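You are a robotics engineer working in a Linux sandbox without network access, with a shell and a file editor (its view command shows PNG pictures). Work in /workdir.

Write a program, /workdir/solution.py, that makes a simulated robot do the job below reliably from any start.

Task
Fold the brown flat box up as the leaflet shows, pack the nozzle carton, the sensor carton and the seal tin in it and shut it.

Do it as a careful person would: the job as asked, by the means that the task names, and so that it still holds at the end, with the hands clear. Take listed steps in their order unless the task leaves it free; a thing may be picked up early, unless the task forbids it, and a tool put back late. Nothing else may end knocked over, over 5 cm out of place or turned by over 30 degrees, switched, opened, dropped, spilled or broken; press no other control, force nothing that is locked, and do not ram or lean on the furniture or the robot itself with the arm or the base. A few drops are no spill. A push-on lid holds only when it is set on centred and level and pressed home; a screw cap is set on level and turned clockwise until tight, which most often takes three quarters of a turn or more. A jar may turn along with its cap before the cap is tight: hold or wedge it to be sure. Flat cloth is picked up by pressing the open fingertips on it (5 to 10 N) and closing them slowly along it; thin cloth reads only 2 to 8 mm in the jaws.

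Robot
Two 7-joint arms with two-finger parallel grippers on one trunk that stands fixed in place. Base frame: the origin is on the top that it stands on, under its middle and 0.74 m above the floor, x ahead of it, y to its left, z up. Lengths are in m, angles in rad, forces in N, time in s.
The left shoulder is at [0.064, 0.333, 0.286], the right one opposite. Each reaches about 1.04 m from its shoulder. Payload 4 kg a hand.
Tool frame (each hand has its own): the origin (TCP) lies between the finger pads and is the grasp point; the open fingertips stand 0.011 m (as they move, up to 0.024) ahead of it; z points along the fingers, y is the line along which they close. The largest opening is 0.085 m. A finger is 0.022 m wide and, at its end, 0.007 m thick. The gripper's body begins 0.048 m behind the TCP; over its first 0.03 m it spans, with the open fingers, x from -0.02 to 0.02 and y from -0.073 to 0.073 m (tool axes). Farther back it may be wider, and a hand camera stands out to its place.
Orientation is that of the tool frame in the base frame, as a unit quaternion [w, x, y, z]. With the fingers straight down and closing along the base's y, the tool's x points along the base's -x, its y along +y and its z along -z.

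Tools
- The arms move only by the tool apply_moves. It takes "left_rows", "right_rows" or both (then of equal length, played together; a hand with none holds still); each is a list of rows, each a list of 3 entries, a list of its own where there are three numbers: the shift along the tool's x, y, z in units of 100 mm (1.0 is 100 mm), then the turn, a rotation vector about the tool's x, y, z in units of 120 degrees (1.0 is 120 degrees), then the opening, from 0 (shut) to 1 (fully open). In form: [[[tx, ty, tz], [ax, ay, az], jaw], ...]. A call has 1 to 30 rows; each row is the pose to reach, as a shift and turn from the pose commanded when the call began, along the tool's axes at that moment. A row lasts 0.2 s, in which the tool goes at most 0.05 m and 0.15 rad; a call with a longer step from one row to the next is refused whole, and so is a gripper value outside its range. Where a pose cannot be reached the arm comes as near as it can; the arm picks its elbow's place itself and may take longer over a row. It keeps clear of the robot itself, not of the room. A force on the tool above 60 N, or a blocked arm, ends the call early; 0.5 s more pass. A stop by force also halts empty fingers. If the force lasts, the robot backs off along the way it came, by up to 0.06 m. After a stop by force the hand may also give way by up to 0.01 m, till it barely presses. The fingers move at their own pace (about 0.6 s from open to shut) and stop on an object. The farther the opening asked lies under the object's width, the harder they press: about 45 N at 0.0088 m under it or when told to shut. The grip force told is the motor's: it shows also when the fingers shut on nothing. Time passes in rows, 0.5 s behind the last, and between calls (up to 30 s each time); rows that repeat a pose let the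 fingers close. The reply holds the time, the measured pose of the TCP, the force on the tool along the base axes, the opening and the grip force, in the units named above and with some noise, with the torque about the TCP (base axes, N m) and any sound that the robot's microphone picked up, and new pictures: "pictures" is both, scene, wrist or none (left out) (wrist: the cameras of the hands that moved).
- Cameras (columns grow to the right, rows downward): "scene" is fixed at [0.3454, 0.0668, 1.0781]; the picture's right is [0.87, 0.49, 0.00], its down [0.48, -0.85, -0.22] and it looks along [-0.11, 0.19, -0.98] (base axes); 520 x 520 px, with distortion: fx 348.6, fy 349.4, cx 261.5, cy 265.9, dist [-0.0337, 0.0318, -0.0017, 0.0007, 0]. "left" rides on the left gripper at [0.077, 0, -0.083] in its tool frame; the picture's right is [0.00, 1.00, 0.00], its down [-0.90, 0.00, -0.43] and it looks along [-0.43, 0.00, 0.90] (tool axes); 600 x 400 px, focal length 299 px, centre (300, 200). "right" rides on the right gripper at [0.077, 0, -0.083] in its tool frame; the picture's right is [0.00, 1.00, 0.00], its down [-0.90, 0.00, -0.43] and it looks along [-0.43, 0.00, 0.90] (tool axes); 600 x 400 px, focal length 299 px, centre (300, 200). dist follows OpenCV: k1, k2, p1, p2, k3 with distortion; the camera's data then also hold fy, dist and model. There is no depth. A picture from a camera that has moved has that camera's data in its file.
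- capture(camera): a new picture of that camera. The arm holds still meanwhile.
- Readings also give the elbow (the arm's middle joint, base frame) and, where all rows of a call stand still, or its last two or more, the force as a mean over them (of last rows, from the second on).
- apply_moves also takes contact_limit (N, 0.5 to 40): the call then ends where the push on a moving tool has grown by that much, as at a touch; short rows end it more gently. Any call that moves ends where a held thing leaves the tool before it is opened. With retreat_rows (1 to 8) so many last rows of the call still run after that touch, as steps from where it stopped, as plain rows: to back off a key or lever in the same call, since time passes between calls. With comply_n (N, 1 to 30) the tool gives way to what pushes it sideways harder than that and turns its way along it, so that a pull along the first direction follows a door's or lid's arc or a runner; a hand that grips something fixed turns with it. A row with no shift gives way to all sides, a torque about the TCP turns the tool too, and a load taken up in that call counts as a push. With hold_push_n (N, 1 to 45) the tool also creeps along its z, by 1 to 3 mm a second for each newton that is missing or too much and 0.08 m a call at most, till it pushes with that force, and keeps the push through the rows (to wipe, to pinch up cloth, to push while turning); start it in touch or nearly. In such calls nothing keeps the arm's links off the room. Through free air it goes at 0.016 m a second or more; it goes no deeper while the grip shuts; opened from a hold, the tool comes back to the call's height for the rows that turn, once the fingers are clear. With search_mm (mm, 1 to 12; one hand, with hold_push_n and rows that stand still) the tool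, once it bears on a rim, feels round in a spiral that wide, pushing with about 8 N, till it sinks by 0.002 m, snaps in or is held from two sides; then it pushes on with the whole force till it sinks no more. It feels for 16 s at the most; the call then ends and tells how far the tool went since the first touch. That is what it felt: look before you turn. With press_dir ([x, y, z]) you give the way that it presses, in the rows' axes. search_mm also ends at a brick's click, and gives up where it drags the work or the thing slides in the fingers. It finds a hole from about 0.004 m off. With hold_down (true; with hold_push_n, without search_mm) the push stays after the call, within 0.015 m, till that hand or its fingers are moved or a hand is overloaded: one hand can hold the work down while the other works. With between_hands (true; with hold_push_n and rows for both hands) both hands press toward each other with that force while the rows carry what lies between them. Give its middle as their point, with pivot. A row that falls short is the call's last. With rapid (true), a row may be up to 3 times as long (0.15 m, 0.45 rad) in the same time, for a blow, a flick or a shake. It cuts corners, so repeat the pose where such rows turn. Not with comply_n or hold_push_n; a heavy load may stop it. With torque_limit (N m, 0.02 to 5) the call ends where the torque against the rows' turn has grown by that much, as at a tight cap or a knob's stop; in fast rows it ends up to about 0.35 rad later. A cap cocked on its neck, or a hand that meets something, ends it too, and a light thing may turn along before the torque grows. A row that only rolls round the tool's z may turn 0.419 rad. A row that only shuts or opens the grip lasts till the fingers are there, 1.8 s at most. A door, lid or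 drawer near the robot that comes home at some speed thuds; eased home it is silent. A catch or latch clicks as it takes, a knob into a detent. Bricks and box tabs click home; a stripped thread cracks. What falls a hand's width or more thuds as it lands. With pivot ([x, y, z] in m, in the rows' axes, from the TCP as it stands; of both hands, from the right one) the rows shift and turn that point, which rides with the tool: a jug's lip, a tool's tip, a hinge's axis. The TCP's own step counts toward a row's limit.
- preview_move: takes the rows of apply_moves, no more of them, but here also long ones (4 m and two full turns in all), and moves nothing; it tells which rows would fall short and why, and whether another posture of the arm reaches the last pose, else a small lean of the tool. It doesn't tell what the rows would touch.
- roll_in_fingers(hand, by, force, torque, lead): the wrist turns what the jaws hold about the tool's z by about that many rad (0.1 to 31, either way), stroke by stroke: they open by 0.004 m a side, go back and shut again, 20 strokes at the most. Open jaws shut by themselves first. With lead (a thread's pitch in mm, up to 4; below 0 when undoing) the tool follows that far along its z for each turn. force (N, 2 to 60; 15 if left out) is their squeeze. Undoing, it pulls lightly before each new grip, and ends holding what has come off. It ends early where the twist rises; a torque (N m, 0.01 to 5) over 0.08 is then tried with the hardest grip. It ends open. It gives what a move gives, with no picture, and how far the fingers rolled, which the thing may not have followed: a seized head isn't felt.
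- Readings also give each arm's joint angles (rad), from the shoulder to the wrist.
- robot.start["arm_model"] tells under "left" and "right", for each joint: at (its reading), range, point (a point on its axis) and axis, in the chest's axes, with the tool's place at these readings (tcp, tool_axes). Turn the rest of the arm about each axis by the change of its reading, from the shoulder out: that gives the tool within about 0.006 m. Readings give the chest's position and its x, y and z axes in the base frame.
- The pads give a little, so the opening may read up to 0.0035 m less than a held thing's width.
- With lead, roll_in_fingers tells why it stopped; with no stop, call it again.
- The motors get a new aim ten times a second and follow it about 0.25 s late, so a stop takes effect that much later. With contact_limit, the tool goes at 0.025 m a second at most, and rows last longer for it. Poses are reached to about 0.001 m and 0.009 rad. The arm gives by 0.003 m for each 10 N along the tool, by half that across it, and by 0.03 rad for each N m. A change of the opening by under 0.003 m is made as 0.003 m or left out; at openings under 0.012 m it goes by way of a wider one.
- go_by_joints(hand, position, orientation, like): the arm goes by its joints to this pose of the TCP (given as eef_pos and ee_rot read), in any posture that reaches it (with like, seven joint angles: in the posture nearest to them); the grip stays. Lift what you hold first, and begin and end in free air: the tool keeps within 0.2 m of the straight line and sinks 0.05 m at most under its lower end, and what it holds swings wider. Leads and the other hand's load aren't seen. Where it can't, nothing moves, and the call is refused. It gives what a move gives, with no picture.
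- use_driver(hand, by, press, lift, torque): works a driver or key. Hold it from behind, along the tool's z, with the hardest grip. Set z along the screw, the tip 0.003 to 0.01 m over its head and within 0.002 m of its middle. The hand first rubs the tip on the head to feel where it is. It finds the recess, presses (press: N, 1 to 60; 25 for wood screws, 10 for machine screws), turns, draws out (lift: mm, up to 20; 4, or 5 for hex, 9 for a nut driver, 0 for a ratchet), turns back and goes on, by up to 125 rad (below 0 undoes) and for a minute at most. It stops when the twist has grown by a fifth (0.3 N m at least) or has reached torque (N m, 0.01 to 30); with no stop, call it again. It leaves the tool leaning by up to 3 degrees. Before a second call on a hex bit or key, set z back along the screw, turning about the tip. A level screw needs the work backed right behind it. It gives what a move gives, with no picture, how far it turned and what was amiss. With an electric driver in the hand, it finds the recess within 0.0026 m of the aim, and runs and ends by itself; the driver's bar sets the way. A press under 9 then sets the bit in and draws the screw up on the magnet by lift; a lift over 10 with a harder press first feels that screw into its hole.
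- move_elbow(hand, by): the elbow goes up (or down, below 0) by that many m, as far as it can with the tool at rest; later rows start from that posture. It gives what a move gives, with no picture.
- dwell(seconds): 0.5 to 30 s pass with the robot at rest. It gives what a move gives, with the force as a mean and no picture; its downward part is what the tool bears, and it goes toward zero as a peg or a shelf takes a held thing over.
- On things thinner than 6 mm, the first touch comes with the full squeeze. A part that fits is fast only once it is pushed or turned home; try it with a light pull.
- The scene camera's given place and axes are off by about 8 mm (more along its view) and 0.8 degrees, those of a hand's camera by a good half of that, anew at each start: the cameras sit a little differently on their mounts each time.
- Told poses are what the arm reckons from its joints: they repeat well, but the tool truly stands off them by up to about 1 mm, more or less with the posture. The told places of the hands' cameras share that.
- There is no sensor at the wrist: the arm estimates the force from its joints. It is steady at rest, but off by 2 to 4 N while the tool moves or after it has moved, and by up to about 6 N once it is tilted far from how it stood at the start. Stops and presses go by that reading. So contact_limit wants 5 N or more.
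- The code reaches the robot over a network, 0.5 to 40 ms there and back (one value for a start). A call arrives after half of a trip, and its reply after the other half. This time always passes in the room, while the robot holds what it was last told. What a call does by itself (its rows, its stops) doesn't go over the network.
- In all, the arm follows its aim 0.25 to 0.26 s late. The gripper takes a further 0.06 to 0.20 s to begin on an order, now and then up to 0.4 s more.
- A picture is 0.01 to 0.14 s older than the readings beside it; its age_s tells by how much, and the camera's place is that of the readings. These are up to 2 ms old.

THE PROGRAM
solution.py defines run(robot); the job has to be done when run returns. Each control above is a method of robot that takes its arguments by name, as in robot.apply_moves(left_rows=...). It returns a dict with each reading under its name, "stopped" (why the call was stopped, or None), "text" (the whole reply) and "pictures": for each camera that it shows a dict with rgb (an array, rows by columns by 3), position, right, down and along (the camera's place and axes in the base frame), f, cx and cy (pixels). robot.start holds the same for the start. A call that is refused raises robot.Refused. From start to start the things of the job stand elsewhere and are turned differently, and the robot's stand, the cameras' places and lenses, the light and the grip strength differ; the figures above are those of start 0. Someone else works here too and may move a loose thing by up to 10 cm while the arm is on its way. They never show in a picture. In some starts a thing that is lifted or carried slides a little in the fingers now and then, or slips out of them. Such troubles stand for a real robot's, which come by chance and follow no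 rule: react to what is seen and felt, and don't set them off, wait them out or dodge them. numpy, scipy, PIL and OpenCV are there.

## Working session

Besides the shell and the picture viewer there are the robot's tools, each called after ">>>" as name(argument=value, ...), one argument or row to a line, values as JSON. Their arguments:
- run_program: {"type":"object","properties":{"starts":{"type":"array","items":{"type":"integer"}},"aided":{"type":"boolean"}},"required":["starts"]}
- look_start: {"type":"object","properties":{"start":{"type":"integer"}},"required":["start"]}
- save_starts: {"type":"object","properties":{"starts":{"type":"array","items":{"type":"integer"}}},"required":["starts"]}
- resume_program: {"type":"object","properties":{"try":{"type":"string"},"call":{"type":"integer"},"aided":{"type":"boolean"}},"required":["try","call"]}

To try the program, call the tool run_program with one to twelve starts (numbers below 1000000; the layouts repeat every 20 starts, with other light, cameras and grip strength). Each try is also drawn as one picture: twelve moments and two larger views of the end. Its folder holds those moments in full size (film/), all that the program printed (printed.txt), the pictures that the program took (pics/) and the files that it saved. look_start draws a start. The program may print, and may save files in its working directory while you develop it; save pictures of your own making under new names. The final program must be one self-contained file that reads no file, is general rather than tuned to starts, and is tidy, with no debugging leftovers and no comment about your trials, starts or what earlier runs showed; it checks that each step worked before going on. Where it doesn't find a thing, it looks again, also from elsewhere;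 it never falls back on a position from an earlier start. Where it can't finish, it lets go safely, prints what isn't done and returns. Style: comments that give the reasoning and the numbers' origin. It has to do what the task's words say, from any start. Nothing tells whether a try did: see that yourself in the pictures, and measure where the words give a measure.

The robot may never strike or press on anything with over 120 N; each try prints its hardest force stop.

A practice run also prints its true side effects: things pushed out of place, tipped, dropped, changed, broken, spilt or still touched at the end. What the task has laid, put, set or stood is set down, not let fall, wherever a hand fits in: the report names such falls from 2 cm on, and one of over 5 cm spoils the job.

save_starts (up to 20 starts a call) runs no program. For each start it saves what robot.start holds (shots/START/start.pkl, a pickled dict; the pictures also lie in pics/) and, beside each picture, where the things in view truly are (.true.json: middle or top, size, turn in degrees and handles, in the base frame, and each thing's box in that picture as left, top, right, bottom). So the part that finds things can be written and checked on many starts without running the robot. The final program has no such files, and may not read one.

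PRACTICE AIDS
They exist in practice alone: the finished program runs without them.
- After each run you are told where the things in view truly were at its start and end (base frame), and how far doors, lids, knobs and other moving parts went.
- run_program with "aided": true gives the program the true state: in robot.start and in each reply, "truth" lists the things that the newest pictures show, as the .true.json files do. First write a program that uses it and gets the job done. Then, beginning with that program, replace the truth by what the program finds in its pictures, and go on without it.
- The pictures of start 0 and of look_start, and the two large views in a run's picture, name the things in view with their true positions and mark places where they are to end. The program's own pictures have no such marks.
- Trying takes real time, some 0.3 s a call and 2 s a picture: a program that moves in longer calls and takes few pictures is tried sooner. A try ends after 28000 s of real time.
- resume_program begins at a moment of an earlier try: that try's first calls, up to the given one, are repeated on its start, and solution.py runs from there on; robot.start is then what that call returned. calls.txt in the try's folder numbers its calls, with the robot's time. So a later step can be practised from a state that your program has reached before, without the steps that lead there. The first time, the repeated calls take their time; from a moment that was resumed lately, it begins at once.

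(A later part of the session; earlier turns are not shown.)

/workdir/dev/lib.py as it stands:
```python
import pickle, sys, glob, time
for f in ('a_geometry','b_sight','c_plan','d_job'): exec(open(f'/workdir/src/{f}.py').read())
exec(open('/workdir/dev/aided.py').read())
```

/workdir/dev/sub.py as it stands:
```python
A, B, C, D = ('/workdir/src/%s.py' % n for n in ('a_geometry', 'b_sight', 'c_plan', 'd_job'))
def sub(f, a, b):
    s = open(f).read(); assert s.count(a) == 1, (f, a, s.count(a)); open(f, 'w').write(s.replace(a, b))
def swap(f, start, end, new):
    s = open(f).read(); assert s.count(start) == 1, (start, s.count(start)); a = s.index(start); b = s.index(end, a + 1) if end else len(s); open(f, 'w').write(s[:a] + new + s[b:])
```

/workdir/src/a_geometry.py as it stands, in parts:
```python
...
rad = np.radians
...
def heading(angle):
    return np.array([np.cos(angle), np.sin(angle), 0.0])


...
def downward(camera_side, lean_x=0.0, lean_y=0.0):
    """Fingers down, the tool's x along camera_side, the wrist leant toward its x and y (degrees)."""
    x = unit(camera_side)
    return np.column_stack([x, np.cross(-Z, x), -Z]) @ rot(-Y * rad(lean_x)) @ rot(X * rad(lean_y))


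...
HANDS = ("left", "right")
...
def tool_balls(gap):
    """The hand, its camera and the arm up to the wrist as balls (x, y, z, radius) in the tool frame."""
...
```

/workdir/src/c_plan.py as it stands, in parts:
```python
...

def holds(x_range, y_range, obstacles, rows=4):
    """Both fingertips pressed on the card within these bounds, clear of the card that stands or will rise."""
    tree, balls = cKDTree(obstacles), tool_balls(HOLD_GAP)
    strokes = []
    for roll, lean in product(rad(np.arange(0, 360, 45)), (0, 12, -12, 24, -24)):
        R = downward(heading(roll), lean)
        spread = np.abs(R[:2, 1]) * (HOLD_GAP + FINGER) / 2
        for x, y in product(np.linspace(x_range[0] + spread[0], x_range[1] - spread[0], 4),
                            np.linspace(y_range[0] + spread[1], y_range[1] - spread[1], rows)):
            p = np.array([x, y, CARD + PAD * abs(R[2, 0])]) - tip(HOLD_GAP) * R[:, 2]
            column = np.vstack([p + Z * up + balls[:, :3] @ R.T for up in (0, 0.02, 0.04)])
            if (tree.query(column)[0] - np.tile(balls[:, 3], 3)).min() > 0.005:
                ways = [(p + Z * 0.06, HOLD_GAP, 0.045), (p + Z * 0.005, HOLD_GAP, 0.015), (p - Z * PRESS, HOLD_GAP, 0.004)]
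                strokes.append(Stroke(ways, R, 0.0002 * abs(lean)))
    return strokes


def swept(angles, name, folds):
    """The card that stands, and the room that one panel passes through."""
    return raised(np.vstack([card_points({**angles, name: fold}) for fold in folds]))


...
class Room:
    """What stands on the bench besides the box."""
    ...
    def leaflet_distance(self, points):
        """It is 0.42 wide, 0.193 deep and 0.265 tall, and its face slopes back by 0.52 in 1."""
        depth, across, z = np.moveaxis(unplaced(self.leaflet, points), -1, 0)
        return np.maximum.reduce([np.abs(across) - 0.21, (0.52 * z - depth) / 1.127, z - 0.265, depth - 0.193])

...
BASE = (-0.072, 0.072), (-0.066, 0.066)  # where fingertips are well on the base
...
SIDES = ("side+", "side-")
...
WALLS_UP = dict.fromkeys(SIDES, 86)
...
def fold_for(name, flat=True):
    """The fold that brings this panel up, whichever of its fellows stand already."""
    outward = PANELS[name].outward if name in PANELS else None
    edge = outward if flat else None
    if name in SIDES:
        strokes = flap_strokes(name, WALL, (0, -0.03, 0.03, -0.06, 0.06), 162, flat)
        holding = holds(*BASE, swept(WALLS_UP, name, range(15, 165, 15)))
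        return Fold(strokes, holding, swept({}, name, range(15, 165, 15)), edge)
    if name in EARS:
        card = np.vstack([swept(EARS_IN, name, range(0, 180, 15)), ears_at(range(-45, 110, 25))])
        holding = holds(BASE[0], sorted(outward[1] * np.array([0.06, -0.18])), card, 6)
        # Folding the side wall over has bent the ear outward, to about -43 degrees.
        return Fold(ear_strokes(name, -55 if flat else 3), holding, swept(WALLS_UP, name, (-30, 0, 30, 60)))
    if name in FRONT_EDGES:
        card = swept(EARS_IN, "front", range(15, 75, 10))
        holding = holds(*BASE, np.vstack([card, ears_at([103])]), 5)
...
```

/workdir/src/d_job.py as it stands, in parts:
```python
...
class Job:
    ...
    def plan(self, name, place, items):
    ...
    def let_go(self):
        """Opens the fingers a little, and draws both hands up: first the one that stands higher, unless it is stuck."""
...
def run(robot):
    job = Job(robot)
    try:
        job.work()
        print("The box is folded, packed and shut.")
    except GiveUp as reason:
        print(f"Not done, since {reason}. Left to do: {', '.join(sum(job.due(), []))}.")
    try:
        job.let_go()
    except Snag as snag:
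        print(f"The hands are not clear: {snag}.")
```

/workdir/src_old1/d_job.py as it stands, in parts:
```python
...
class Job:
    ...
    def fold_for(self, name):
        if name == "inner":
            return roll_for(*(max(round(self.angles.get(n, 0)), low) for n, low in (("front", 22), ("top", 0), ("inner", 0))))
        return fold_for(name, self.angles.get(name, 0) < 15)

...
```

```bash
cd /workdir && cat > dev/diag.py <<'E'
exec(open('/workdir/dev/lib.py').read())
import copy
for f in sorted(glob.glob('runs/077_*/records.pkl') + glob.glob('runs/081_*/records.pkl')):
    R = pickle.load(open(f,'rb')); seen=set()
    for r in R:
        if r['tag'] in SIDES and r['tag'] not in seen and r['angles'][r['tag']] < 30:
            seen.add(r['tag'])
            room = Room(); room.leaflet, room.bench, room.items = r['leaflet'], r['bench'], dict(r['items'])
            F = fold_for(r['tag']); a = F.plan(r['place'], room, list(room.items))
            G = copy.copy(F); diag = np.array([abs(s.R[0,1]*s.R[1,1]) > 0.3 for s in F.hold.strokes]); G.cost = F.cost + diag*1.0
            b = G.plan(r['place'], room, list(room.items))
            if a.hand and diag[a.choice[1]]:
                print(f[5:16], r['tag'], r['n'], '%.0f -> %.0f' % (a.score*1000, b.score*1000), a.hand, b.hand, (r['place']*[1,1,57.3]).round(2))
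E
python dev/diag.py; sed -n 412,482p src/d_job.py
```

```text
    # Deciding

    def plan(self, name, place, items):
        angles = self.angles
        if name == "seat":
            return plan_alone(seats(self.tries["seat"] > 0), [place], self.room, items)
        if name in UPRIGHTS:
            return plan_alone(pinches("side" + name[-1]), [place], self.room, items)
        if name in ITEMS:
            card = obstacles(place, READY, self.packed)
            return plan_carry(name, self.slot(name, place), self.room, card, partial(floor_at, place, READY))
        if name == "inner":
            folds = [roll_for(*(4 * round(angles[panel] / 4) for panel in ROLLED))]
        else:
            folds = [fold_for(edge, angles[name] < 30) for edge in (FRONT_EDGES if name == "front" else [name])]
        return best_of(fold.plan(place, self.room, items) for fold in folds)

    def due(self):
        """The steps that are left, in the leaflet's order. Those of one group may be taken in any order."""
        angles, groups = self.angles, []
        if not self.seated:
            if angles["front"] < 15 and angles["top"] + angles["inner"] < 30:
                # With its ears in, a side can't be bent over any more.
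                free = [side for side in SIDES if max(angles["front ear" + side[-1]], angles["back ear" + side[-1]]) < 30]
                ears = [ear for ear in EARS if angles[ear] < 78]
                # A side that leans in jams its first ear; one that leans out puts its ear in the inner wall's way.
                askew = [side for side in SIDES if (angles[side] > 93 if side in free else angles[side] < 85 and not ears)]
                groups += [[side for side in free if angles[side] < 79],
                           ["upright" + side[-1] for side in askew if self.tries["upright" + side[-1]] < 2], ears, ["front"]]
            groups += [["inner"] * (not rolled(angles)), ["seat"]]
        raised_by = angles["back"] + angles["lid"]
        if raised_by < 15:
            groups.append([wing for wing in WINGS if angles[wing] < 86] + ["flap"] * bool(angles["flap"] < 45))
        groups += [[name] for name in SLOTS if name not in self.packed]
        groups += [["back"] * bool(raised_by < 15), ["lid"] * bool(raised_by < 170)]
        return [group for group in groups if group]

    def merit(self, groups, place, items):
        """The best score for a step that is due, and something for each further one that can be done without moving on."""
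        scores = np.array([self.plan(name, place, items).score for name in groups[0]])
        if scores.max() < FAIR:
            return -1
        merit = scores.max() + 0.006 * max(np.sum(scores > GOOD + 0.002) - 1, 0)
        for group in groups[1:]:
            if scores.min() < GOOD + 0.002:
                break
            scores = np.array([self.plan(name, place, items).score for name in group if name not in ITEMS] or [1])
            merit += 0.004 * np.sum((scores > GOOD + 0.002) & (scores < 1))
        return merit

    def better_place(self, groups, slides):
        """The way to the best place for the box, and the items that have to go first."""
        def worth_of(i, items):
            trouble = 0.01 * slides.length[i] + 0.008 * (slides.places[i, 2] - slides.square) ** 2 + 0.002 * (i > 0)
            return self.merit(groups, slides.places[i], items) - trouble

        ends = [0] + [i for i, length in enumerate(slides.length) if 0.012 < length < np.inf and slides.margin[i] > 0.005]
        best = -1, [0], ()
        for worth, end in sorted(((worth_of(i, ()), i) for i in ends), reverse=True):
            if worth <= best[0]:
                break
            way = slides.way(end)
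            in_way = set().union(*(slides.in_way[i] for i in way))
            for count in range(len(self.room.items) + 1):
                for gone in combinations(self.room.items, count):
                    if in_way <= set(gone) and worth - 0.006 * count > best[0]:
                        rest = [name for name in self.room.items if name not in gone]
                        best = max(best, (worth_of(end, rest) - 0.006 * count, way, gone), key=lambda entry: entry[0])
        return best[1:]
```

```bash
cd /workdir && cat dev/aided.py | head -90; python - <<'E'
import pickle
R=pickle.load(open('/workdir/runs/081_start64/records.pkl','rb'))
for r in R[:14]: print(r['n'], r['tag'], r['place'], {k:round(v) for k,v in r['angles'].items() if 'side' in k})
E
cat runs/081_start64/printed.txt | cut -c1-220 | head -14
```

```text
import time
T0 = time.time()
def log(*a): print(*a, flush=True)
np.set_printoptions(precision=4, suppress=True, linewidth=200)
NAMES = {'right side': 'side+', 'left side': 'side-', 'right front ear': 'front ear+', 'left front ear': 'front ear-', 'right back ear': 'back ear+', 'left back ear': 'back ear-',
         'front wall': 'front', 'wall top': 'top', 'inner wall': 'inner', 'back wall': 'back', 'lid': 'lid', 'right lid wing': 'wing+', 'left lid wing': 'wing-', 'lid flap': 'flap'}
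def read_truth(rep, loud=False):
    place, angles, items, leaflet = None, {}, {}, None
    T = {t['name'].replace('brown flat box', 'box').replace('box ', ''): t for t in rep.get('truth') or []}
    for n, t in T.items():
        if n in NAMES: angles[NAMES[n]] = t['now']
        if n in ITEMS: items[n] = np.array([*t['centre'][:2], rad(t['yaw'])])
        if n == 'leaflet':
            a = rad(t['yaw'] + 90); leaflet = np.array([*(np.array(t['centre'][:2]) - 0.0965 * heading(a)[:2]), a])
    if 'box' in T:
        t = T['box']; A = [np.zeros(2)]; B = [np.array(t['centre'][:2])]
        fr = panel_frames(angles)
        for n, k in NAMES.items():
            if n in T and (PANELS[k].parent == 'base' or PANELS[k].parent in angles and k in ('lid', 'top') or (k in ('flap', 'wing+', 'wing-') and 'lid' in angles and 'back' in angles)):
                R, s = fr[k]; A.append((R @ PANELS[k].crease + s)[:2]); B.append(np.array(T[n]['pivot'][:2]))
        A, B = np.array(A), np.array(B); yaw = rad(t['yaw'])
        if len(A) > 2:
            a, b = A - A.mean(0), B - B.mean(0)
            yaw += np.clip(wrap(np.arctan2((a[:, 0] * b[:, 1] - a[:, 1] * b[:, 0]).sum(), (a * b).sum()) - yaw), -rad(0.5), rad(0.5))
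        c = B.mean(0) - (rot(Z * yaw)[:2, :2] @ A.mean(0))
        place = np.array([*c, yaw])
        if t.get('tilt'): angles['base'] = t['tilt']
        else: angles['base'] = 0
    return place, angles, items, leaflet
def fmt(angles): return ' '.join('%s=%.0f' % (k.replace(' ', '_'), v) for k, v in sorted(angles.items()) if abs(v) > 1.5)

def view_pose(eye, target, camera_side):
    along = unit(np.asarray(target, float) - eye)
    down = -np.asarray(camera_side, float); down = unit(down - along * (down @ along))
    a = rad(13); Ct = np.column_stack([[0, 1, 0], [-np.cos(a), 0, -np.sin(a)], [-np.sin(a), 0, np.cos(a)]])
    R = np.column_stack([np.cross(down, along), down, along]) @ Ct.T
    return np.asarray(eye) - R @ np.array([0.077, 0, -0.083]), R

class Timed:
    def __init__(s, r): s.r = r; s.start = r.start; s.Refused = r.Refused; s.t = r.start['time']; s.n = 0; s.loud = False; s.heard = ''; s.trace = []
    def __getattr__(s, k):
        f = getattr(s.r, k)
        def g(**kw):
            if k == 'apply_moves' and s.job.arms.ROWS < 30: kw['pictures'] = s.job.PICS
            t = time.time(); rep = f(**kw); s.n += 1
            s.trace.append(dict(n=s.n, k=k, tag=s.job.tag, place=s.job.place, kw=kw, cmd=({h: s.job.arms.p[h].copy() for h in HANDS}, {h: s.job.arms.R[h].copy() for h in HANDS}),
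                                truth=read_truth(rep, False) if rep.get('pictures') else None, **{a: b for a, b in rep.items() if a not in ('pictures', 'truth')}))
            rows = kw.get('left_rows') or kw.get('right_rows') or []
            h = 'left' if 'left_rows' in kw else 'right'
            if s.loud and 'time' in rep:
                log('      #%d' % s.n, k, h if rows else '', len(rows), 'sim %.1f real %.1f' % (rep['time'] - s.t, time.time() - t), rep.get(h + '_eef_pos') if rows else '', rep.get(h + '_contact_force') if rows else '', rep.get(h + '_finger_gap') if rows else '')
            for line in rep['text'].split('\n'):
                if 'heard' in line: s.heard += ' ' + line[line.index('heard'):][:40]
                elif k != 'move_elbow' and ('out of reach' in line or 'stopped' in line) and 'left the tool' not in line and not ('contact_limit' in kw and 'passed its' not in line): log('   !! #%d' % s.n, line[:130].replace('out of reach, approached as far as the arm can', ''))
            s.last = rep
            s.t = rep.get('time', s.t)
            return rep
        return g


import pickle
def short(angles): return ' '.join('%s=%.0f' % (k.replace('front ', 'f').replace('back ', 'b').replace('ear', 'e').replace('side', 's').replace('wing', 'w'), v) for k, v in angles.items())
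class Aided(Job):
    PICS = 'both'
    def __init__(self, robot):
        super().__init__(robot); robot.job = self; self.wrap_follow(); self.records = []; self.true = dict(self.angles); self.tag = ''
    TRACE = (); STEP = 4
    def wrap_follow(self):
        follow = self.arms.follow
        def traced(hand, ways, R, **options):
            if R is not None and len(ways) > 3 and any(t in self.tag for t in self.TRACE): self.arms.ROWS = self.STEP
            try: return follow(hand, ways, R, **options)
            finally: self.arms.ROWS = 30
        self.arms.follow = traced
    def view(self, hand):
        view = super().view(hand); rep = self.robot.last
        view.truth = read_truth(rep)
        pic = dict(rep['pictures'][hand]); pic['rgb'] = cv2.imencode('.png', pic['rgb'])[1]
        view.record = dict(n=self.robot.n, hand=hand, pic=pic, truth=view.truth, balls=self.arms.balls(OTHER[hand]), tag=self.tag, gap=self.arms.gap[hand],
                           mount=self.cameras[hand].mount.copy(), blue=self.cameras[hand].blue.copy(), leaflet=self.room.leaflet, bench=self.room.bench,
                           place=None if self.place is None else self.place.copy(), angles=dict(self.angles), items=dict(self.room.items), packed=dict(self.packed), seated=self.seated)
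        self.records.append(view.record)
        return view
    def survey(self):
        super().survey()
        log('survey t=%.0f' % self.arms.reading['time'], (self.place * [1000, 1000, 57.3]).round(), list(self.room.items))
    def box_views(self, after):
        self.views = super().box_views(after); return self.views
12  None {'side+': 0, 'side-': 0}
14  None {'side+': 0, 'side-': 0}
21  None {'side+': 0, 'side-': 0}
23  None {'side+': 0, 'side-': 0}
26  None {'side+': 0, 'side-': 0}
28  None {'side+': 0, 'side-': 0}
34  None {'side+': 0, 'side-': 0}
36  None {'side+': 0, 'side-': 0}
38  [0.15032135 0.07508898 3.1547484 ] {'side+': 0, 'side-': 0}
42  [0.15032135 0.07508898 3.1547484 ] {'side+': 0, 'side-': 0}
46  [0.15032135 0.07508898 3.1547484 ] {'side+': 0, 'side-': 0}
50  [0.15032135 0.07508898 3.1547484 ] {'side+': 0, 'side-': 0}
54  [0.15032135 0.07508898 3.1547484 ] {'side+': 0, 'side-': 0}
58  [0.15032135 0.07508898 3.1547484 ] {'side+': 0, 'side-': 0}
survey t=78 [154.  75. 181.] ['nozzle carton', 'sensor carton', 'seal tin']
#73 slide[125 100 181] 
#104 side-(l3) s-=83 fe-=-43 be-=-44 
#121 slide[200 125 159] s-=90 
   !! #134 stopped in row 2 (left hand): the force on the tool passed its limit at 60 N (the readings are from after the stop); the commanded
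Looking again: stopped in row 2 (left hand): the force on the tool passed its limit at 60 N (the readings are from after the stop).
#147 side+(r11) moved[8 -2 0]
   !! #158 stopped in row 8 (left hand): the force on the tool passed its limit at 60 N (the readings are from after the stop); the commanded
Looking again: stopped in row 8 (left hand): the force on the tool passed its limit at 60 N (the readings are from after the stop).
#172 side+(r11) 
#205 side+(r10) s+=83 fe+=-42 be+=-42 fe-=-36 moved[7 -3 0]
#229 bear-(r12) be-=96 
#245 slide[185 75 173] be+=-34 
#269 fear-(l18) s-=84 fe-=93 
```

```bash
cd /workdir && python - <<'E'
exec(open('/workdir/dev/lib.py').read())
R=pickle.load(open('/workdir/runs/081_start64/records.pkl','rb'))
print([(r['n'], r['tag']) for r in R[:40]])
E
sed -n 90,140p dev/aided.py
```

```text
[(12, ''), (14, ''), (21, ''), (23, ''), (26, ''), (28, ''), (34, ''), (36, ''), (38, ''), (42, ''), (46, ''), (50, ''), (54, ''), (58, ''), (63, 'confirm'), (70, 'look'), (73, 'look'), (78, 'confirm'), (82, 'confirm'), (102, 'look'), (104, 'look'), (108, 'confirm'), (118, 'look'), (121, 'look'), (123, 'confirm'), (130, 'confirm'), (144, 'look'), (147, 'look'), (150, 'confirm'), (156, 'confirm'), (168, 'look'), (172, 'look'), (175, 'confirm'), (181, 'confirm'), (202, 'look'), (205, 'look'), (209, 'confirm'), (214, 'confirm'), (227, 'look'), (229, 'look')]
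        self.views = super().box_views(after); return self.views
    def sight(self, name, views, near=None):
        p = super().sight(name, views, near)
        for v in views:
            if name in v.truth[2]:
                if p is None:
                    if len(views) != 2: self.doing += ' MISSED-' + name[:4]
                    break
                d = p - v.truth[2][name]; d[2] = 0 if name == 'seal tin' else wrap(2 * d[2]) / 2
                if np.hypot(*d[:2]) > (0.005 if len(views) == 1 else 0.014): self.doing += ' OFF-%s%s/%d' % (name[:4], (d * [1000, 1000, 57.3]).round().astype(int), len(views))
                break
        return p
    def look(self):
        self.tag = 'look'; before = dict(self.true); guess = self.place; first = len(self.records)
        super().look()
        place = None; seen = {}
        for v in self.views:
            v.record['moving'] = [self.busy] if self.busy else []; seen.update(v.truth[1])
            if v.truth[0] is not None: place = v.truth[0]
        self.true.update(seen); note = ''
        if len(self.records) - first > 2: note += ' views%d' % (len(self.records) - first)
        if place is not None:
            d = self.place - place; d[2] = wrap(d[2])
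            if np.hypot(*d[:2]) > 0.003 or abs(d[2]) > 0.015: note += ' PLACE%s' % (d * [1000, 1000, 57.3]).round().astype(int)
        shut = self.angles['back'] + self.angles['lid'] > 160
        wrong = {k: self.angles[k] for k, v in seen.items() if abs(self.angles[k] - v) > (7 if v > 30 else 15) and not (self.angles['front'] > 80 and 'front ear' in k) and not (shut and k not in ('back', 'lid'))}
        if wrong: note += ' SEEN ' + short(wrong)
        d = (self.place - guess) * [1000, 1000, 57.3]
        if np.abs(d).max() > 6: note += ' moved%s' % d.round().astype(int)
        log(re.sub(r'\s+', ' ', ' '.join(['#%d' % self.robot.n, self.doing.replace('front ', 'f').replace('back ', 'b'), short({k: v for k, v in self.true.items() if abs(v - before[k]) > 3.5}), note + self.robot.heard])).replace('[ ', '[')); self.tag = self.doing = self.robot.heard = ''
    doing = ''
    def confirm(self, view):
        view.record['tag'] = 'confirm'; place = view.truth[0]; guess = self.place
        super().confirm(view)
        d = (self.place - guess) * [1000, 1000, 57.3]
        if np.abs(d).max() > 4: self.doing += ' shift%s' % d.round().astype(int)
        if place is not None and apart(place, self.place) > 0.0035: self.doing += ' CONFIRM%s' % ((self.place - place)[:2] * 1000).round().astype(int)
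    def set_upright(self, plan):
        self.doing = 'upright'; super().set_upright(plan)
    def fold(self, name, plan):
        self.doing = '%s(%s%.0f)' % (name, plan.hand[0], plan.score * 1000); self.tag = name; super().fold(name, plan)
    def seat(self, plan):
        self.doing = 'seat'; super().seat(plan)
    def slide(self, slides, way):
        self.doing = 'slide%s' % (slides.places[way[-1]] * [1000, 1000, 57.3]).round().astype(int); super().slide(slides, way)
    def carry(self, name, plan):
        self.doing += '%s(%s%.0f)' % (name[:4].upper(), plan.hand[0], plan.score * 1000); self.tag = 'carry'; return super().carry(name, plan)
    def save(self):
        pickle.dump(self.records, open('records.pkl', 'wb')); pickle.dump(self.robot.trace, open('trace.pkl', 'wb'))

def run(robot):
```

```bash
cd /workdir && cat > dev/diag.py <<'E'
exec(open('/workdir/dev/lib.py').read())
import copy
for f in sorted(glob.glob('runs/077_*/records.pkl') + glob.glob('runs/081_*/records.pkl')):
    R = pickle.load(open(f,'rb')); T = pickle.load(open(f.replace('records','trace'),'rb'))
    for name in SIDES:
        n = [t['n'] for t in T if t['tag'] == name][0]
        r = [r for r in R if r['n'] >= n][0]
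        room = Room(); room.leaflet, room.bench, room.items = r['leaflet'], r['bench'], dict(r['items'])
        F = fold_for(name); a = F.plan(r['place'], room, list(room.items))
        G = copy.copy(F); diag = np.array([abs(s.R[0,1]*s.R[1,1]) > 0.3 for s in F.hold.strokes]); G.cost = F.cost + diag*1.0
        b = G.plan(r['place'], room, list(room.items))
        if a.hand and diag[a.choice[1]]:
            print(f[5:16], name, r['n'], '%.0f -> %.0f' % (a.score*1000, b.score*1000), a.hand, b.hand, (r['place']*[1,1,57.3]).round(2))
E
python dev/diag.py
```

```text
077_start45 side+ 131 12 -> 11 right right [  0.22   0.15 165.95]
081_start64 side+ 123 11 -> 5 right right [  0.2    0.12 159.5 ]
081_start67 side+ 142 5 -> -3 right right [  0.17   0.12 152.2 ]
081_start68 side+ 116 11 -> 9 right right [  0.28   0.1  158.87]
081_start69 side- 178 4 -> 2 right right [  0.16  -0.1  152.16]
081_start77 side+ 124 14 -> 11 left left [  0.24  -0.1  193.87]
081_start79 side+ 152 3 -> 1 left left [  0.19  -0.08 181.93]
```

```bash
cd /workdir && python - <<'E'
exec(open('/workdir/dev/sub.py').read())
sub(C, 'def holds(x_range, y_range, obstacles, rows=4):', 'def holds(x_range, y_range, obstacles, rows=4, turn=45):')
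sub(C, 'product(rad(np.arange(0, 360, 45)), (0, 12, -12, 24, -24)):\n        R = downward(heading(roll), lean)\n        spread', 'product(rad(np.arange(0, 360, turn)), (0, 12, -12, 24, -24)):\n        R = downward(heading(roll), lean)\n        spread')
sub(C, '''        holding = holds(*BASE, swept(WALLS_UP, name, range(15, 165, 15)))
''', '''        # The long crease takes the hardest push of all, so the holding fingers stand square to it.
        holding = holds(*BASE, swept(WALLS_UP, name, range(15, 165, 15)), turn=90)
''')
sub(D, '''    try:
        job.let_go()
    except Snag as snag:
        print(f"The hands are not clear: {snag}.")''', '''    finally:
        try:
            job.let_go()
        except Snag as snag:
            print(f"The hands are not clear: {snag}.")''')
E
python - <<'E'
exec(open('/workdir/dev/lib.py').read())
T=pickle.load(open('runs/081_start67/trace.pkl','rb'))
for t in T:
    if 375<=t['n']<=425:
        tr=t['truth']
        print(t['n'],t['k'][:7],t['tag'], 'L' if 'left_rows' in t['kw'] else '', 'R' if 'right_rows' in t['kw'] else '', np.round(t.get('left_eef_pos',0),3), np.round(t.get('left_elbow',0),2), np.round(t.get('left_contact_force',0)), '' if not tr or tr[3] is None else tr[3].round(3))
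R=pickle.load(open('runs/081_start67/records.pkl','rb'))
print([r['leaflet'] for r in R][-1], [r['place'] for r in R if 385<r['n']<420])
E
sed -n 296,328p src/c_plan.py; cat runs/081_start67/printed.txt | cut -c1-150 | sed -n 8,20p
```

```text
375 apply_m front  R [0.297 0.531 0.32 ] [0.06 0.34 0.71] [ 3. -2. -0.] 
376 apply_m front  R [0.297 0.531 0.32 ] [0.06 0.34 0.71] [ 3. -2. -0.] 
377 apply_m look  R [0.297 0.531 0.32 ] [0.06 0.34 0.71] [ 3. -2. -0.] 
378 apply_m look  R [0.297 0.531 0.32 ] [0.06 0.34 0.71] [ 3. -2. -0.] 
379 capture look   0 0 0 
380 apply_m look  R [0.297 0.531 0.32 ] [0.06 0.34 0.71] [ 3. -2. -0.] 
381 apply_m look  R [0.297 0.531 0.32 ] [0.06 0.34 0.71] [ 3. -2. -0.] 
382 apply_m look  R [0.297 0.531 0.32 ] [0.06 0.34 0.71] [ 3. -2. -0.] 
383 apply_m look  R [0.297 0.531 0.32 ] [0.06 0.34 0.71] [ 3. -2. -0.] 
384 apply_m look  R [0.297 0.531 0.32 ] [0.06 0.34 0.71] [ 3. -2. -0.] 
385 capture look   0 0 0 
386 apply_m inner  R [0.297 0.531 0.32 ] [0.06 0.34 0.71] [ 3. -2. -0.] 
387 apply_m inner  R [0.297 0.531 0.32 ] [0.06 0.34 0.71] [ 3. -2. -0.] 
388 apply_m inner  R [0.297 0.531 0.32 ] [0.06 0.34 0.71] [ 3. -2. -0.] 
389 apply_m inner  R [0.297 0.531 0.32 ] [0.06 0.34 0.71] [ 3. -2. -0.] 
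390 apply_m inner  R [0.297 0.531 0.32 ] [0.06 0.34 0.71] [ 3. -2. -0.] 
391 capture inner   0 0 0 
392 apply_m inner  R [0.297 0.531 0.32 ] [0.06 0.34 0.71] [ 3. -2. -0.] 
393 apply_m inner  R [0.297 0.531 0.32 ] [0.06 0.34 0.71] [ 3. -2. -0.] 
394 apply_m inner L  [0.317 0.462 0.321] [0.05 0.34 0.71] [ 0.  2. -1.] 
395 apply_m inner L  [0.341 0.401 0.32 ] [0.06 0.34 0.71] [2. 1. 1.] 
396 apply_m inner L  [0.37  0.343 0.32 ] [0.1  0.32 0.7 ] [ 2.  0. -0.] 
397 apply_m inner L  [0.391 0.308 0.32 ] [0.12 0.31 0.7 ] [ 0.  3. -2.] 
398 capture inner   0 0 0 
399 apply_m inner L  [0.314 0.26  0.114] [0.18 0.26 0.68] [ 2.  1. -4.] 
400 apply_m inner L  [0.284 0.241 0.059] [0.22 0.22 0.66] [ 3.  2. 13.] 
401 apply_m inner L  [0.292 0.245 0.034] [0.25 0.22 0.64] [ 0. -2.  2.] 
402 apply_m inner L  [0.296 0.248 0.034] [0.25 0.21 0.64] [4. 4. 7.] 
403 dwell inner   [0.295 0.248 0.034] [0.25 0.21 0.64] [4. 4. 7.] 
404 apply_m inner L  [0.293 0.247 0.135] [0.15 0.27 0.69] [ 2.  0. -2.] 
405 apply_m inner L  [0.293 0.247 0.321] [0.05 0.34 0.71] [-1.  1. -2.] 
406 apply_m inner L  [0.344 0.451 0.32 ] [0.06 0.34 0.71] [ 4.  2. -1.] 
407 apply_m inner  R [0.345 0.452 0.32 ] [0.06 0.34 0.71] [ 4.  2. -1.] 
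408 apply_m inner  R [0.345 0.452 0.32 ] [0.06 0.34 0.71] [ 4.  2. -1.] 
409 apply_m look  R [0.344 0.452 0.32 ] [0.06 0.34 0.71] [ 4.  2. -1.] 
410 capture look   0 0 0 
411 apply_m look  R [0.345 0.452 0.32 ] [0.06 0.34 0.71] [ 4.  2. -1.] 
412 apply_m look  R [0.345 0.452 0.32 ] [0.06 0.34 0.71] [ 4.  2. -1.] 
413 apply_m look  R [0.345 0.452 0.32 ] [0.06 0.34 0.71] [ 4.  2. -1.] 
414 apply_m look  R [0.345 0.452 0.32 ] [0.06 0.34 0.71] [ 4.  2. -1.] 
415 apply_m look  R [0.345 0.452 0.32 ] [0.06 0.34 0.71] [ 4.  2. -1.] 
416 capture look   0 0 0 
417 apply_m   R [0.345 0.452 0.32 ] [0.06 0.34 0.71] [ 4.  2. -1.] 
418 apply_m  L  [0.314 0.219 0.32 ] [0.04 0.35 0.71] [ 1. -0. -1.] 
419 capture    0 0 0 [ 0.323 -0.148  0.332]
420 apply_m  L  [0.313 0.22  0.076] [0.2  0.26 0.68] [ 0.  1. 15.] 
421 apply_m  L  [0.313 0.218 0.32 ] [0.04 0.35 0.71] [ 2.  1. -1.] 
422 apply_m look  R [0.313 0.218 0.32 ] [0.04 0.35 0.71] [ 2.  1. -1.] 
423 apply_m look L  [0.15  0.113 0.32 ] [0.02 0.39 0.7 ] [ 4.  0. -0.] 
424 capture look   0 0 0 [ 0.323 -0.148  0.332]
425 apply_m look L  [0.231 0.153 0.32 ] [0.02 0.37 0.7 ] [ 0. -0.  0.] 
[ 0.321  -0.1337  0.3112] [array([0.248 , 0.1742, 2.1365]), array([0.2473, 0.1744, 2.1384]), array([0.2473, 0.1739, 2.1458]), array([0.2473, 0.1739, 2.1458]), array([0.2488, 0.1761, 2.1396])]
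        x, y, z = np.moveaxis(points, -1, 0)
        return np.minimum(np.hypot(x - 0.06, np.abs(y) - 0.33), np.hypot(x + 0.25 * z, y)) - 0.05

    def leaflet_distance(self, points):
        """It is 0.42 wide, 0.193 deep and 0.265 tall, and its face slopes back by 0.52 in 1."""
        depth, across, z = np.moveaxis(unplaced(self.leaflet, points), -1, 0)
        return np.maximum.reduce([np.abs(across) - 0.21, (0.52 * z - depth) / 1.127, z - 0.265, depth - 0.193])

    def item_distance(self, points, name):
        local = np.abs(unplaced(self.items[name], points)) - [*np.array(ITEMS[name]) / 2, ITEM_HEIGHT]
        return local.max(axis=-1)

    def hand_distance(self, points, items=()):
        # The robot's own guard keeps 0.008 more. The pegboard stands beyond the limits in x, before or behind.
        x = points[..., 0]
        return np.minimum.reduce([self.robot_distance(points) - 0.008, self.leaflet_distance(points), 0.56 - x, x + 0.27]
                                 + [self.item_distance(points, name) for name in items])

    def free_round(self, points, footing, items):
        """The free bench round these points; footing is a tree of where the card stands on it."""
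        return np.minimum.reduce([footing.query(points[..., :2])[0], self.hand_distance(points, items), self.on_bench(points)])

    def card_margin(self, points, place, items=()):
        """Flat card slips under the rims of the arm bases and the mast; standing card does not."""
        points = placed(place, points)
        margins = [self.robot_distance(raised(points)).min(initial=1), self.leaflet_distance(points).min(),
                   self.on_bench(placed(place, PANELS["base"].outline)).min() + OVERHANG]
        return min(margins + [self.item_distance(points, name).min() for name in items])


OVERHANG = 0.03  # the base may stand out over the bench's edge by a sixth of its width


#222 bear-(r13) s-=83 be-=101 moved[-8 9 -3]
#248 fear-(l12) s-=92 fe-=96 
#263 slide[215 175 138] s+=90 
#293 bear+(r18) be+=96 
#322 fear+(l7) fe+=95 
#360 slide[245 175 124] 
#385 front(l6) front=23 
#416 inner(l16) front=90 top=74 inner=104 fe+=90 fe-=90 
#426 seat top=81 inner=98 heard: click, click
#441 slide[110 125 194] 
#468 flap(r11) flap=63 moved[-4 6 0]
#486 slide[155 75 187] 
#516 wing+(l13) w+=95 moved[8 1 -1]
```

```bash
cd /workdir && python - <<'E'
exec(open('/workdir/dev/lib.py').read())
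T=pickle.load(open('runs/081_start67/trace.pkl','rb'))
R=pickle.load(open('runs/081_start67/records.pkl','rb'))
room=Room(); room.leaflet=R[-1]['leaflet']
print([(t['n'], t['truth'][3].round(3).tolist()) for t in T if t['truth'] and t['truth'][3] is not None and 250<t['n']<430])
for t in T:
    if 340<=t['n']<=418 and 'right_eef_pos' in t:
        out=[]
        for h in HANDS:
            if h+'_rows' in t['kw']:
                w,x,y,z=t[h+'_ee_rot']; Rm=Rotation.from_quat([x,y,z,w]).as_matrix(); b=tool_balls(t[h+'_finger_gap']); P=np.array(t[h+'_eef_pos'])+b[:,:3]@Rm.T
                d=room.leaflet_distance(P)-b[:,3]
                print(t['n'],t['tag'],h[0],np.round(t[h+'_eef_pos'],3),'z',Rm[:,2].round(2),'x',Rm[:,0].round(2),'el',np.round(t[h+'_elbow'],2),np.round(t[h+'_contact_force']),'d %.0f'%(d.min()*1000), b[d.argmin()].round(3), len(t['kw'][h+'_rows']))
E
```

```text
[(270, [0.323, -0.133, 0.314]), (289, [0.323, -0.133, 0.314]), (293, [0.323, -0.133, 0.314]), (419, [0.323, -0.148, 0.332]), (424, [0.323, -0.148, 0.332]), (426, [0.323, -0.148, 0.332])]
340 carry l [0.344 0.248 0.321] z [ 0.11 -0.03 -0.99] x [ 0.96 -0.27  0.12] el [0.02 0.36 0.7 ] [ 2. -2. -1.] d 96 [ 0.     0.049 -0.062  0.022] 30
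341 carry l [0.266 0.562 0.32 ] z [-0. -0. -1.] x [ 0.65  0.76 -0.01] el [0.06 0.34 0.71] [ 1.  0. -2.] d 406 [ 0.     0.049 -0.062  0.022] 19
342 carry r [ 0.296 -0.465  0.32 ] z [ 0.02 -0.05 -1.  ] x [ 0.45 -0.89  0.05] el [ 0.01 -0.32  0.7 ] [ 0.  1. -1.] d 223 [ 0.    -0.022  0.012  0.011] 13
343 carry r [ 0.334 -0.253  0.32 ] z [ 0.1  -0.03 -0.99] x [0.89 0.46 0.07] el [ 0.01 -0.34  0.7 ] [ 1.  0. -1.] d 120 [ 0.077  0.    -0.088  0.031] 13
344 carry r [ 0.218 -0.078  0.32 ] z [ 0.14  0.06 -0.99] x [-0.41  0.91 -0.  ] el [ 0.02 -0.36  0.7 ] [ 2.  0. -1.] d 183 [0.    0.022 0.012 0.011] 13
345 carry r [0.159 0.032 0.32 ] z [ 0.16  0.13 -0.98] x [-0.98  0.12 -0.14] el [ 0.09 -0.31  0.7 ] [ 1. -1.  1.] d 215 [0.    0.022 0.012 0.011] 13
346 carry r [0.122 0.186 0.319] z [ 0.17  0.18 -0.97] x [-0.69 -0.67 -0.25] el [ 0.17 -0.17  0.66] [ 0.  1. -1.] d 200 [ 0.    -0.022  0.012  0.011] 13
348 carry r [0.12  0.198 0.32 ] z [ 0.17  0.2  -0.97] x [-0.65 -0.72 -0.26] el [ 0.11 -0.17  0.67] [ 1.  0. -1.] d 198 [ 0.    -0.022  0.012  0.011] 1
351 carry r [0.119 0.196 0.052] z [ 0.17  0.19 -0.97] x [-0.65 -0.72 -0.26] el [ 0.11 -0.05  0.6 ] [ 1.  1. -0.] d 101 [ 0.    -0.048 -0.062  0.022] 11
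352 carry r [0.12  0.196 0.052] z [ 0.17  0.19 -0.97] x [-0.65 -0.72 -0.26] el [ 0.11 -0.05  0.6 ] [ 1.  1. -0.] d 103 [ 0.    -0.043 -0.062  0.022] 1
353 carry r [0.159 0.221 0.052] z [ 0.21  0.14 -0.97] x [-0.8  -0.54 -0.26] el [ 0.12 -0.04  0.58] [-0.  1. -1.] d 109 [ 0.    -0.043 -0.062  0.022] 9
354 carry r [0.158 0.221 0.052] z [ 0.21  0.14 -0.97] x [-0.8  -0.54 -0.26] el [ 0.12 -0.04  0.58] [ 0.  1. -0.] d 106 [ 0.    -0.047 -0.062  0.022] 1
355 carry r [0.158 0.22  0.32 ] z [ 0.21  0.15 -0.97] x [-0.8  -0.54 -0.26] el [ 0.11 -0.14  0.66] [ 0.  0. -1.] d 165 [ 0.    -0.017  0.014  0.011] 8
356 look r [0.236 0.107 0.32 ] z [ 0.04  0.14 -0.99] x [-0.88  0.48  0.03] el [ 0.12 -0.23  0.69] [2. 1. 0.] d 117 [0.    0.045 0.001 0.011] 19
357 look r [0.231 0.095 0.32 ] z [-0.09  0.19 -0.98] x [-0.4   0.89  0.21] el [ 0.12 -0.24  0.69] [ 0.  1. -0.] d 111 [0.    0.045 0.001 0.011] 5
359 look r [0.27  0.216 0.321] z [-0. -0. -1.] x [-0.41  0.91 -0.  ] el [ 0.16 -0.08  0.61] [ 1. -0. -0.] d 98 [ 0.     0.    -0.075  0.04 ] 3
361 front r [0.284 0.194 0.321] z [-0.13  0.02 -0.99] x [-0.84  0.52  0.12] el [ 0.2  -0.1   0.61] [-1.  1. -0.] d 90 [ 0.     0.    -0.075  0.04 ] 5
362 front r [0.294 0.185 0.32 ] z [-0.2   0.04 -0.98] x [-0.96  0.19  0.21] el [ 0.23 -0.11  0.6 ] [0. 1. 0.] d 84 [ 0.    -0.032  0.009  0.011] 3
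364 front r [0.294 0.186 0.022] z [-0.2   0.04 -0.98] x [-0.96  0.19  0.2 ] el [ 0.27 -0.06  0.52] [ 0. -1. 14.] d 23 [ 0.     0.    -0.31   0.049] 14
365 front r [0.295 0.187 0.022] z [-0.2   0.04 -0.98] x [-0.96  0.19  0.2 ] el [ 0.27 -0.06  0.52] [-1. -2. 19.] d 23 [ 0.     0.    -0.31   0.049] 2
366 front l [0.297 0.482 0.32 ] z [-0.03 -0.06 -1.  ] x [ 0.24  0.97 -0.06] el [0.05 0.34 0.71] [ 2. -1. -1.] d 342 [ 0.     0.043 -0.062  0.022] 4
367 front l [0.32  0.408 0.32 ] z [-0.09 -0.09 -0.99] x [-0.23  0.97 -0.07] el [0.06 0.34 0.71] [ 2. -1. -2.] d 266 [ 0.     0.    -0.165  0.049] 4
368 front l [0.335 0.356 0.321] z [-0.15 -0.09 -0.98] x [-0.56  0.83  0.  ] el [0.08 0.33 0.71] [ 1. -1.  0.] d 210 [ 0.     0.    -0.165  0.049] 3
370 front l [0.334 0.356 0.033] z [-0.14 -0.1  -0.98] x [-0.56  0.83 -0.  ] el [0.3  0.32 0.64] [2. 1. 1.] d 211 [ 0.     0.    -0.165  0.049] 10
371 front l [0.342 0.347 0.024] z [-0.15 -0.09 -0.99] x [-0.56  0.83  0.01] el [0.31 0.32 0.63] [-2. 13.  6.] d 199 [ 0.     0.    -0.165  0.049] 8
372 front l [0.334 0.356 0.096] z [-0.14 -0.1  -0.99] x [-0.56  0.83  0.  ] el [0.23 0.31 0.67] [ 1.  1. -2.] d 210 [ 0.     0.    -0.165  0.049] 26
373 front l [0.334 0.356 0.321] z [-0.14 -0.09 -0.99] x [-0.56  0.83 -0.  ] el [0.08 0.33 0.71] [ 1. -1. -2.] d 211 [ 0.     0.    -0.165  0.049] 7
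374 front l [0.297 0.532 0.32 ] z [ 0.   -0.01 -1.  ] x [-0.9   0.43 -0.01] el [0.06 0.34 0.71] [ 2.  0. -1.] d 378 [ 0.    -0.043 -0.062  0.022] 5
375 front r [0.294 0.184 0.072] z [-0.2   0.04 -0.98] x [-0.96  0.19  0.21] el [ 0.27 -0.07  0.55] [ 1.  1. -0.] d 25 [ 0.     0.    -0.265  0.049] 9
376 front r [0.294 0.185 0.319] z [-0.2   0.04 -0.98] x [-0.96  0.19  0.21] el [ 0.23 -0.11  0.6 ] [1. 1. 0.] d 83 [ 0.    -0.032  0.009  0.011] 7
377 look r [0.247 0.118 0.319] z [-0.11  0.15 -0.98] x [-0.6   0.77  0.19] el [ 0.15 -0.21  0.68] [ 1.  2. -1.] d 93 [0.    0.045 0.001 0.011] 6
378 look r [0.231 0.095 0.32 ] z [-0.08  0.19 -0.98] x [-0.41  0.89  0.21] el [ 0.13 -0.24  0.69] [ 1.  1. -1.] d 111 [0.    0.045 0.001 0.011] 2
380 look r [0.209 0.084 0.32 ] z [-0.07  0.14 -0.99] x [0.25 0.96 0.12] el [ 0.11 -0.24  0.69] [ 2.  0. -2.] d 136 [0.    0.045 0.001 0.011] 5
381 look r [0.189 0.074 0.319] z [-0.06  0.09 -0.99] x [0.79 0.61 0.01] el [ 0.09 -0.24  0.7 ] [1. 1. 0.] d 146 [ 0.077  0.    -0.088  0.031] 5
382 look r [0.171 0.065 0.32 ] z [-0.03  0.05 -1.  ] x [ 1.   -0.01 -0.03] el [ 0.08 -0.24  0.7 ] [ 2.  1. -0.] d 163 [ 0.077  0.    -0.088  0.031] 5
383 look r [0.154 0.057 0.32 ] z [-0.    0.01 -1.  ] x [ 0.79 -0.61 -0.01] el [ 0.07 -0.24  0.7 ] [ 1.  2. -2.] d 193 [ 0.    -0.045  0.001  0.011] 5
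384 look r [0.151 0.055 0.32 ] z [ 0.  0. -1.] x [ 0.7  -0.71  0.  ] el [ 0.07 -0.24  0.7 ] [ 2.  1. -0.] d 193 [ 0.    -0.045  0.001  0.011] 1
386 inner r [0.161 0.068 0.32 ] z [ 0. -0. -1.] x [ 0.99 -0.13  0.  ] el [ 0.08 -0.23  0.69] [-1.  1.  0.] d 176 [ 0.077  0.    -0.088  0.031] 5
387 inner r [0.17  0.081 0.319] z [ 0. -0. -1.] x [0.86 0.51 0.  ] el [ 0.09 -0.22  0.69] [ 0. -1. -1.] d 159 [ 0.077  0.    -0.088  0.031] 5
388 inner r [0.179 0.093 0.32 ] z [-0.  0. -1.] x [0.36 0.93 0.  ] el [ 0.11 -0.21  0.69] [ 0.  0. -0.] d 169 [0.    0.032 0.009 0.011] 5
389 inner r [0.188 0.106 0.32 ] z [-0.  0. -1.] x [-0.3   0.96  0.  ] el [ 0.12 -0.2   0.68] [ 0. -0. -2.] d 151 [0.    0.032 0.009 0.011] 5
390 inner r [0.193 0.11  0.32 ] z [-0.  0. -1.] x [-0.54  0.84  0.  ] el [ 0.13 -0.2   0.68] [-1. -0. -1.] d 147 [0.    0.032 0.009 0.011] 2
392 inner r [0.192 0.112 0.021] z [-0.  0. -1.] x [-0.54  0.84  0.  ] el [ 0.18 -0.06  0.59] [ 0. -3. 17.] d 46 [ 0.     0.    -0.075  0.04 ] 14
393 inner r [0.193 0.112 0.021] z [-0.01 -0.   -1.  ] x [-0.54  0.84  0.  ] el [ 0.18 -0.06  0.59] [-0. -5. 25.] d 45 [ 0.     0.    -0.075  0.04 ] 2
394 inner l [0.317 0.462 0.321] z [-0.04  0.02 -1.  ] x [-0.08  1.    0.02] el [0.05 0.34 0.71] [ 0.  2. -1.] d 302 [ 0.     0.    -0.265  0.049] 8
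395 inner l [0.341 0.401 0.32 ] z [-0.08  0.06 -1.  ] x [ 0.82  0.57 -0.03] el [0.06 0.34 0.71] [2. 1. 1.] d 225 [ 0.     0.043 -0.062  0.022] 8
396 inner l [0.37  0.343 0.32 ] z [-0.09  0.11 -0.99] x [ 0.91 -0.38 -0.13] el [0.1  0.32 0.7 ] [ 2.  0. -0.] d 136 [ 0.077  0.    -0.088  0.031] 8
397 inner l [0.391 0.308 0.32 ] z [-0.1   0.15 -0.98] x [ 0.53 -0.83 -0.18] el [0.12 0.31 0.7 ] [ 0.  3. -2.] d 97 [ 0.077  0.    -0.088  0.031] 5
399 inner l [0.314 0.26  0.114] z [-0.09  0.14 -0.99] x [ 0.54 -0.83 -0.17] el [0.18 0.26 0.68] [ 2.  1. -4.] d 48 [ 0.058  0.02  -0.155  0.033] 30
400 inner l [0.284 0.241 0.059] z [-0.09  0.14 -0.99] x [ 0.54 -0.83 -0.17] el [0.22 0.22 0.66] [ 3.  2. 13.] d 39 [ 0.058  0.02  -0.155  0.033] 30
401 inner l [0.292 0.245 0.034] z [-0.11  0.14 -0.99] x [ 0.53 -0.83 -0.17] el [0.25 0.22 0.64] [ 0. -2.  2.] d 41 [ 0.077  0.    -0.088  0.031] 14
402 inner l [0.296 0.248 0.034] z [-0.09  0.15 -0.98] x [ 0.53 -0.83 -0.17] el [0.25 0.21 0.64] [4. 4. 7.] d 41 [ 0.058  0.02  -0.155  0.033] 1
404 inner l [0.293 0.247 0.135] z [-0.09  0.14 -0.99] x [ 0.53 -0.83 -0.17] el [0.15 0.27 0.69] [ 2.  0. -2.] d 42 [ 0.058  0.02  -0.155  0.033] 10
405 inner l [0.293 0.247 0.321] z [-0.09  0.14 -0.99] x [ 0.53 -0.83 -0.17] el [0.05 0.34 0.71] [-1.  1. -2.] d 98 [ 0.077  0.    -0.088  0.031] 6
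406 inner l [0.344 0.451 0.32 ] z [ 0. -0. -1.] x [ 0.99 -0.13  0.  ] el [0.06 0.34 0.71] [ 4.  2. -1.] d 264 [ 0.058  0.02  -0.155  0.033] 7
407 inner r [0.192 0.111 0.061] z [ 0.  0. -1.] x [-0.54  0.84  0.  ] el [ 0.17 -0.09  0.61] [ 1.  2. -0.] d 53 [ 0.     0.05  -0.062  0.022] 10
408 inner r [0.191 0.11  0.321] z [ 0.  0. -1.] x [-0.54  0.84  0.  ] el [ 0.14 -0.2   0.68] [ 1.  1. -2.] d 149 [0.    0.032 0.009 0.011] 7
409 look r [0.228 0.092 0.32 ] z [-0.09  0.19 -0.98] x [-0.4   0.89  0.21] el [ 0.13 -0.25  0.69] [ 1.  1. -1.] d 114 [0.    0.045 0.001 0.011] 2
411 look r [0.206 0.082 0.32 ] z [-0.07  0.14 -0.99] x [0.25 0.96 0.12] el [ 0.12 -0.25  0.69] [ 0.  1. -1.] d 139 [0.    0.045 0.001 0.011] 5
412 look r [0.186 0.072 0.32 ] z [-0.05  0.09 -0.99] x [0.79 0.61 0.01] el [ 0.1  -0.25  0.7 ] [ 1.  1. -1.] d 149 [ 0.077  0.    -0.088  0.031] 5
413 look r [0.168 0.062 0.32 ] z [-0.03  0.05 -1.  ] x [ 1.   -0.   -0.03] el [ 0.09 -0.25  0.7 ] [ 1.  2. -1.] d 165 [ 0.077  0.    -0.088  0.031] 5
414 look r [0.151 0.054 0.32 ] z [-0.    0.01 -1.  ] x [ 0.79 -0.62 -0.01] el [ 0.08 -0.25  0.7 ] [ 2.  1. -1.] d 196 [ 0.    -0.045  0.001  0.011] 5
415 look r [0.148 0.052 0.32 ] z [-0. -0. -1.] x [ 0.7  -0.72 -0.  ] el [ 0.08 -0.25  0.7 ] [ 1.  1. -2.] d 196 [ 0.    -0.045  0.001  0.011] 1
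417  r [ 0.341 -0.199  0.32 ] z [-0.  0. -1.] x [-0.13 -0.99 -0.  ] el [ 0.07 -0.33  0.71] [-0.  1. -0.] d 102 [ 0.    -0.045  0.001  0.011] 8
418  l [0.314 0.219 0.32 ] z [ 0. -0. -1.] x [ 0.54 -0.84  0.  ] el [0.04 0.35 0.71] [ 1. -0. -1.] d 90 [ 0.     0.    -0.075  0.04 ] 7
```

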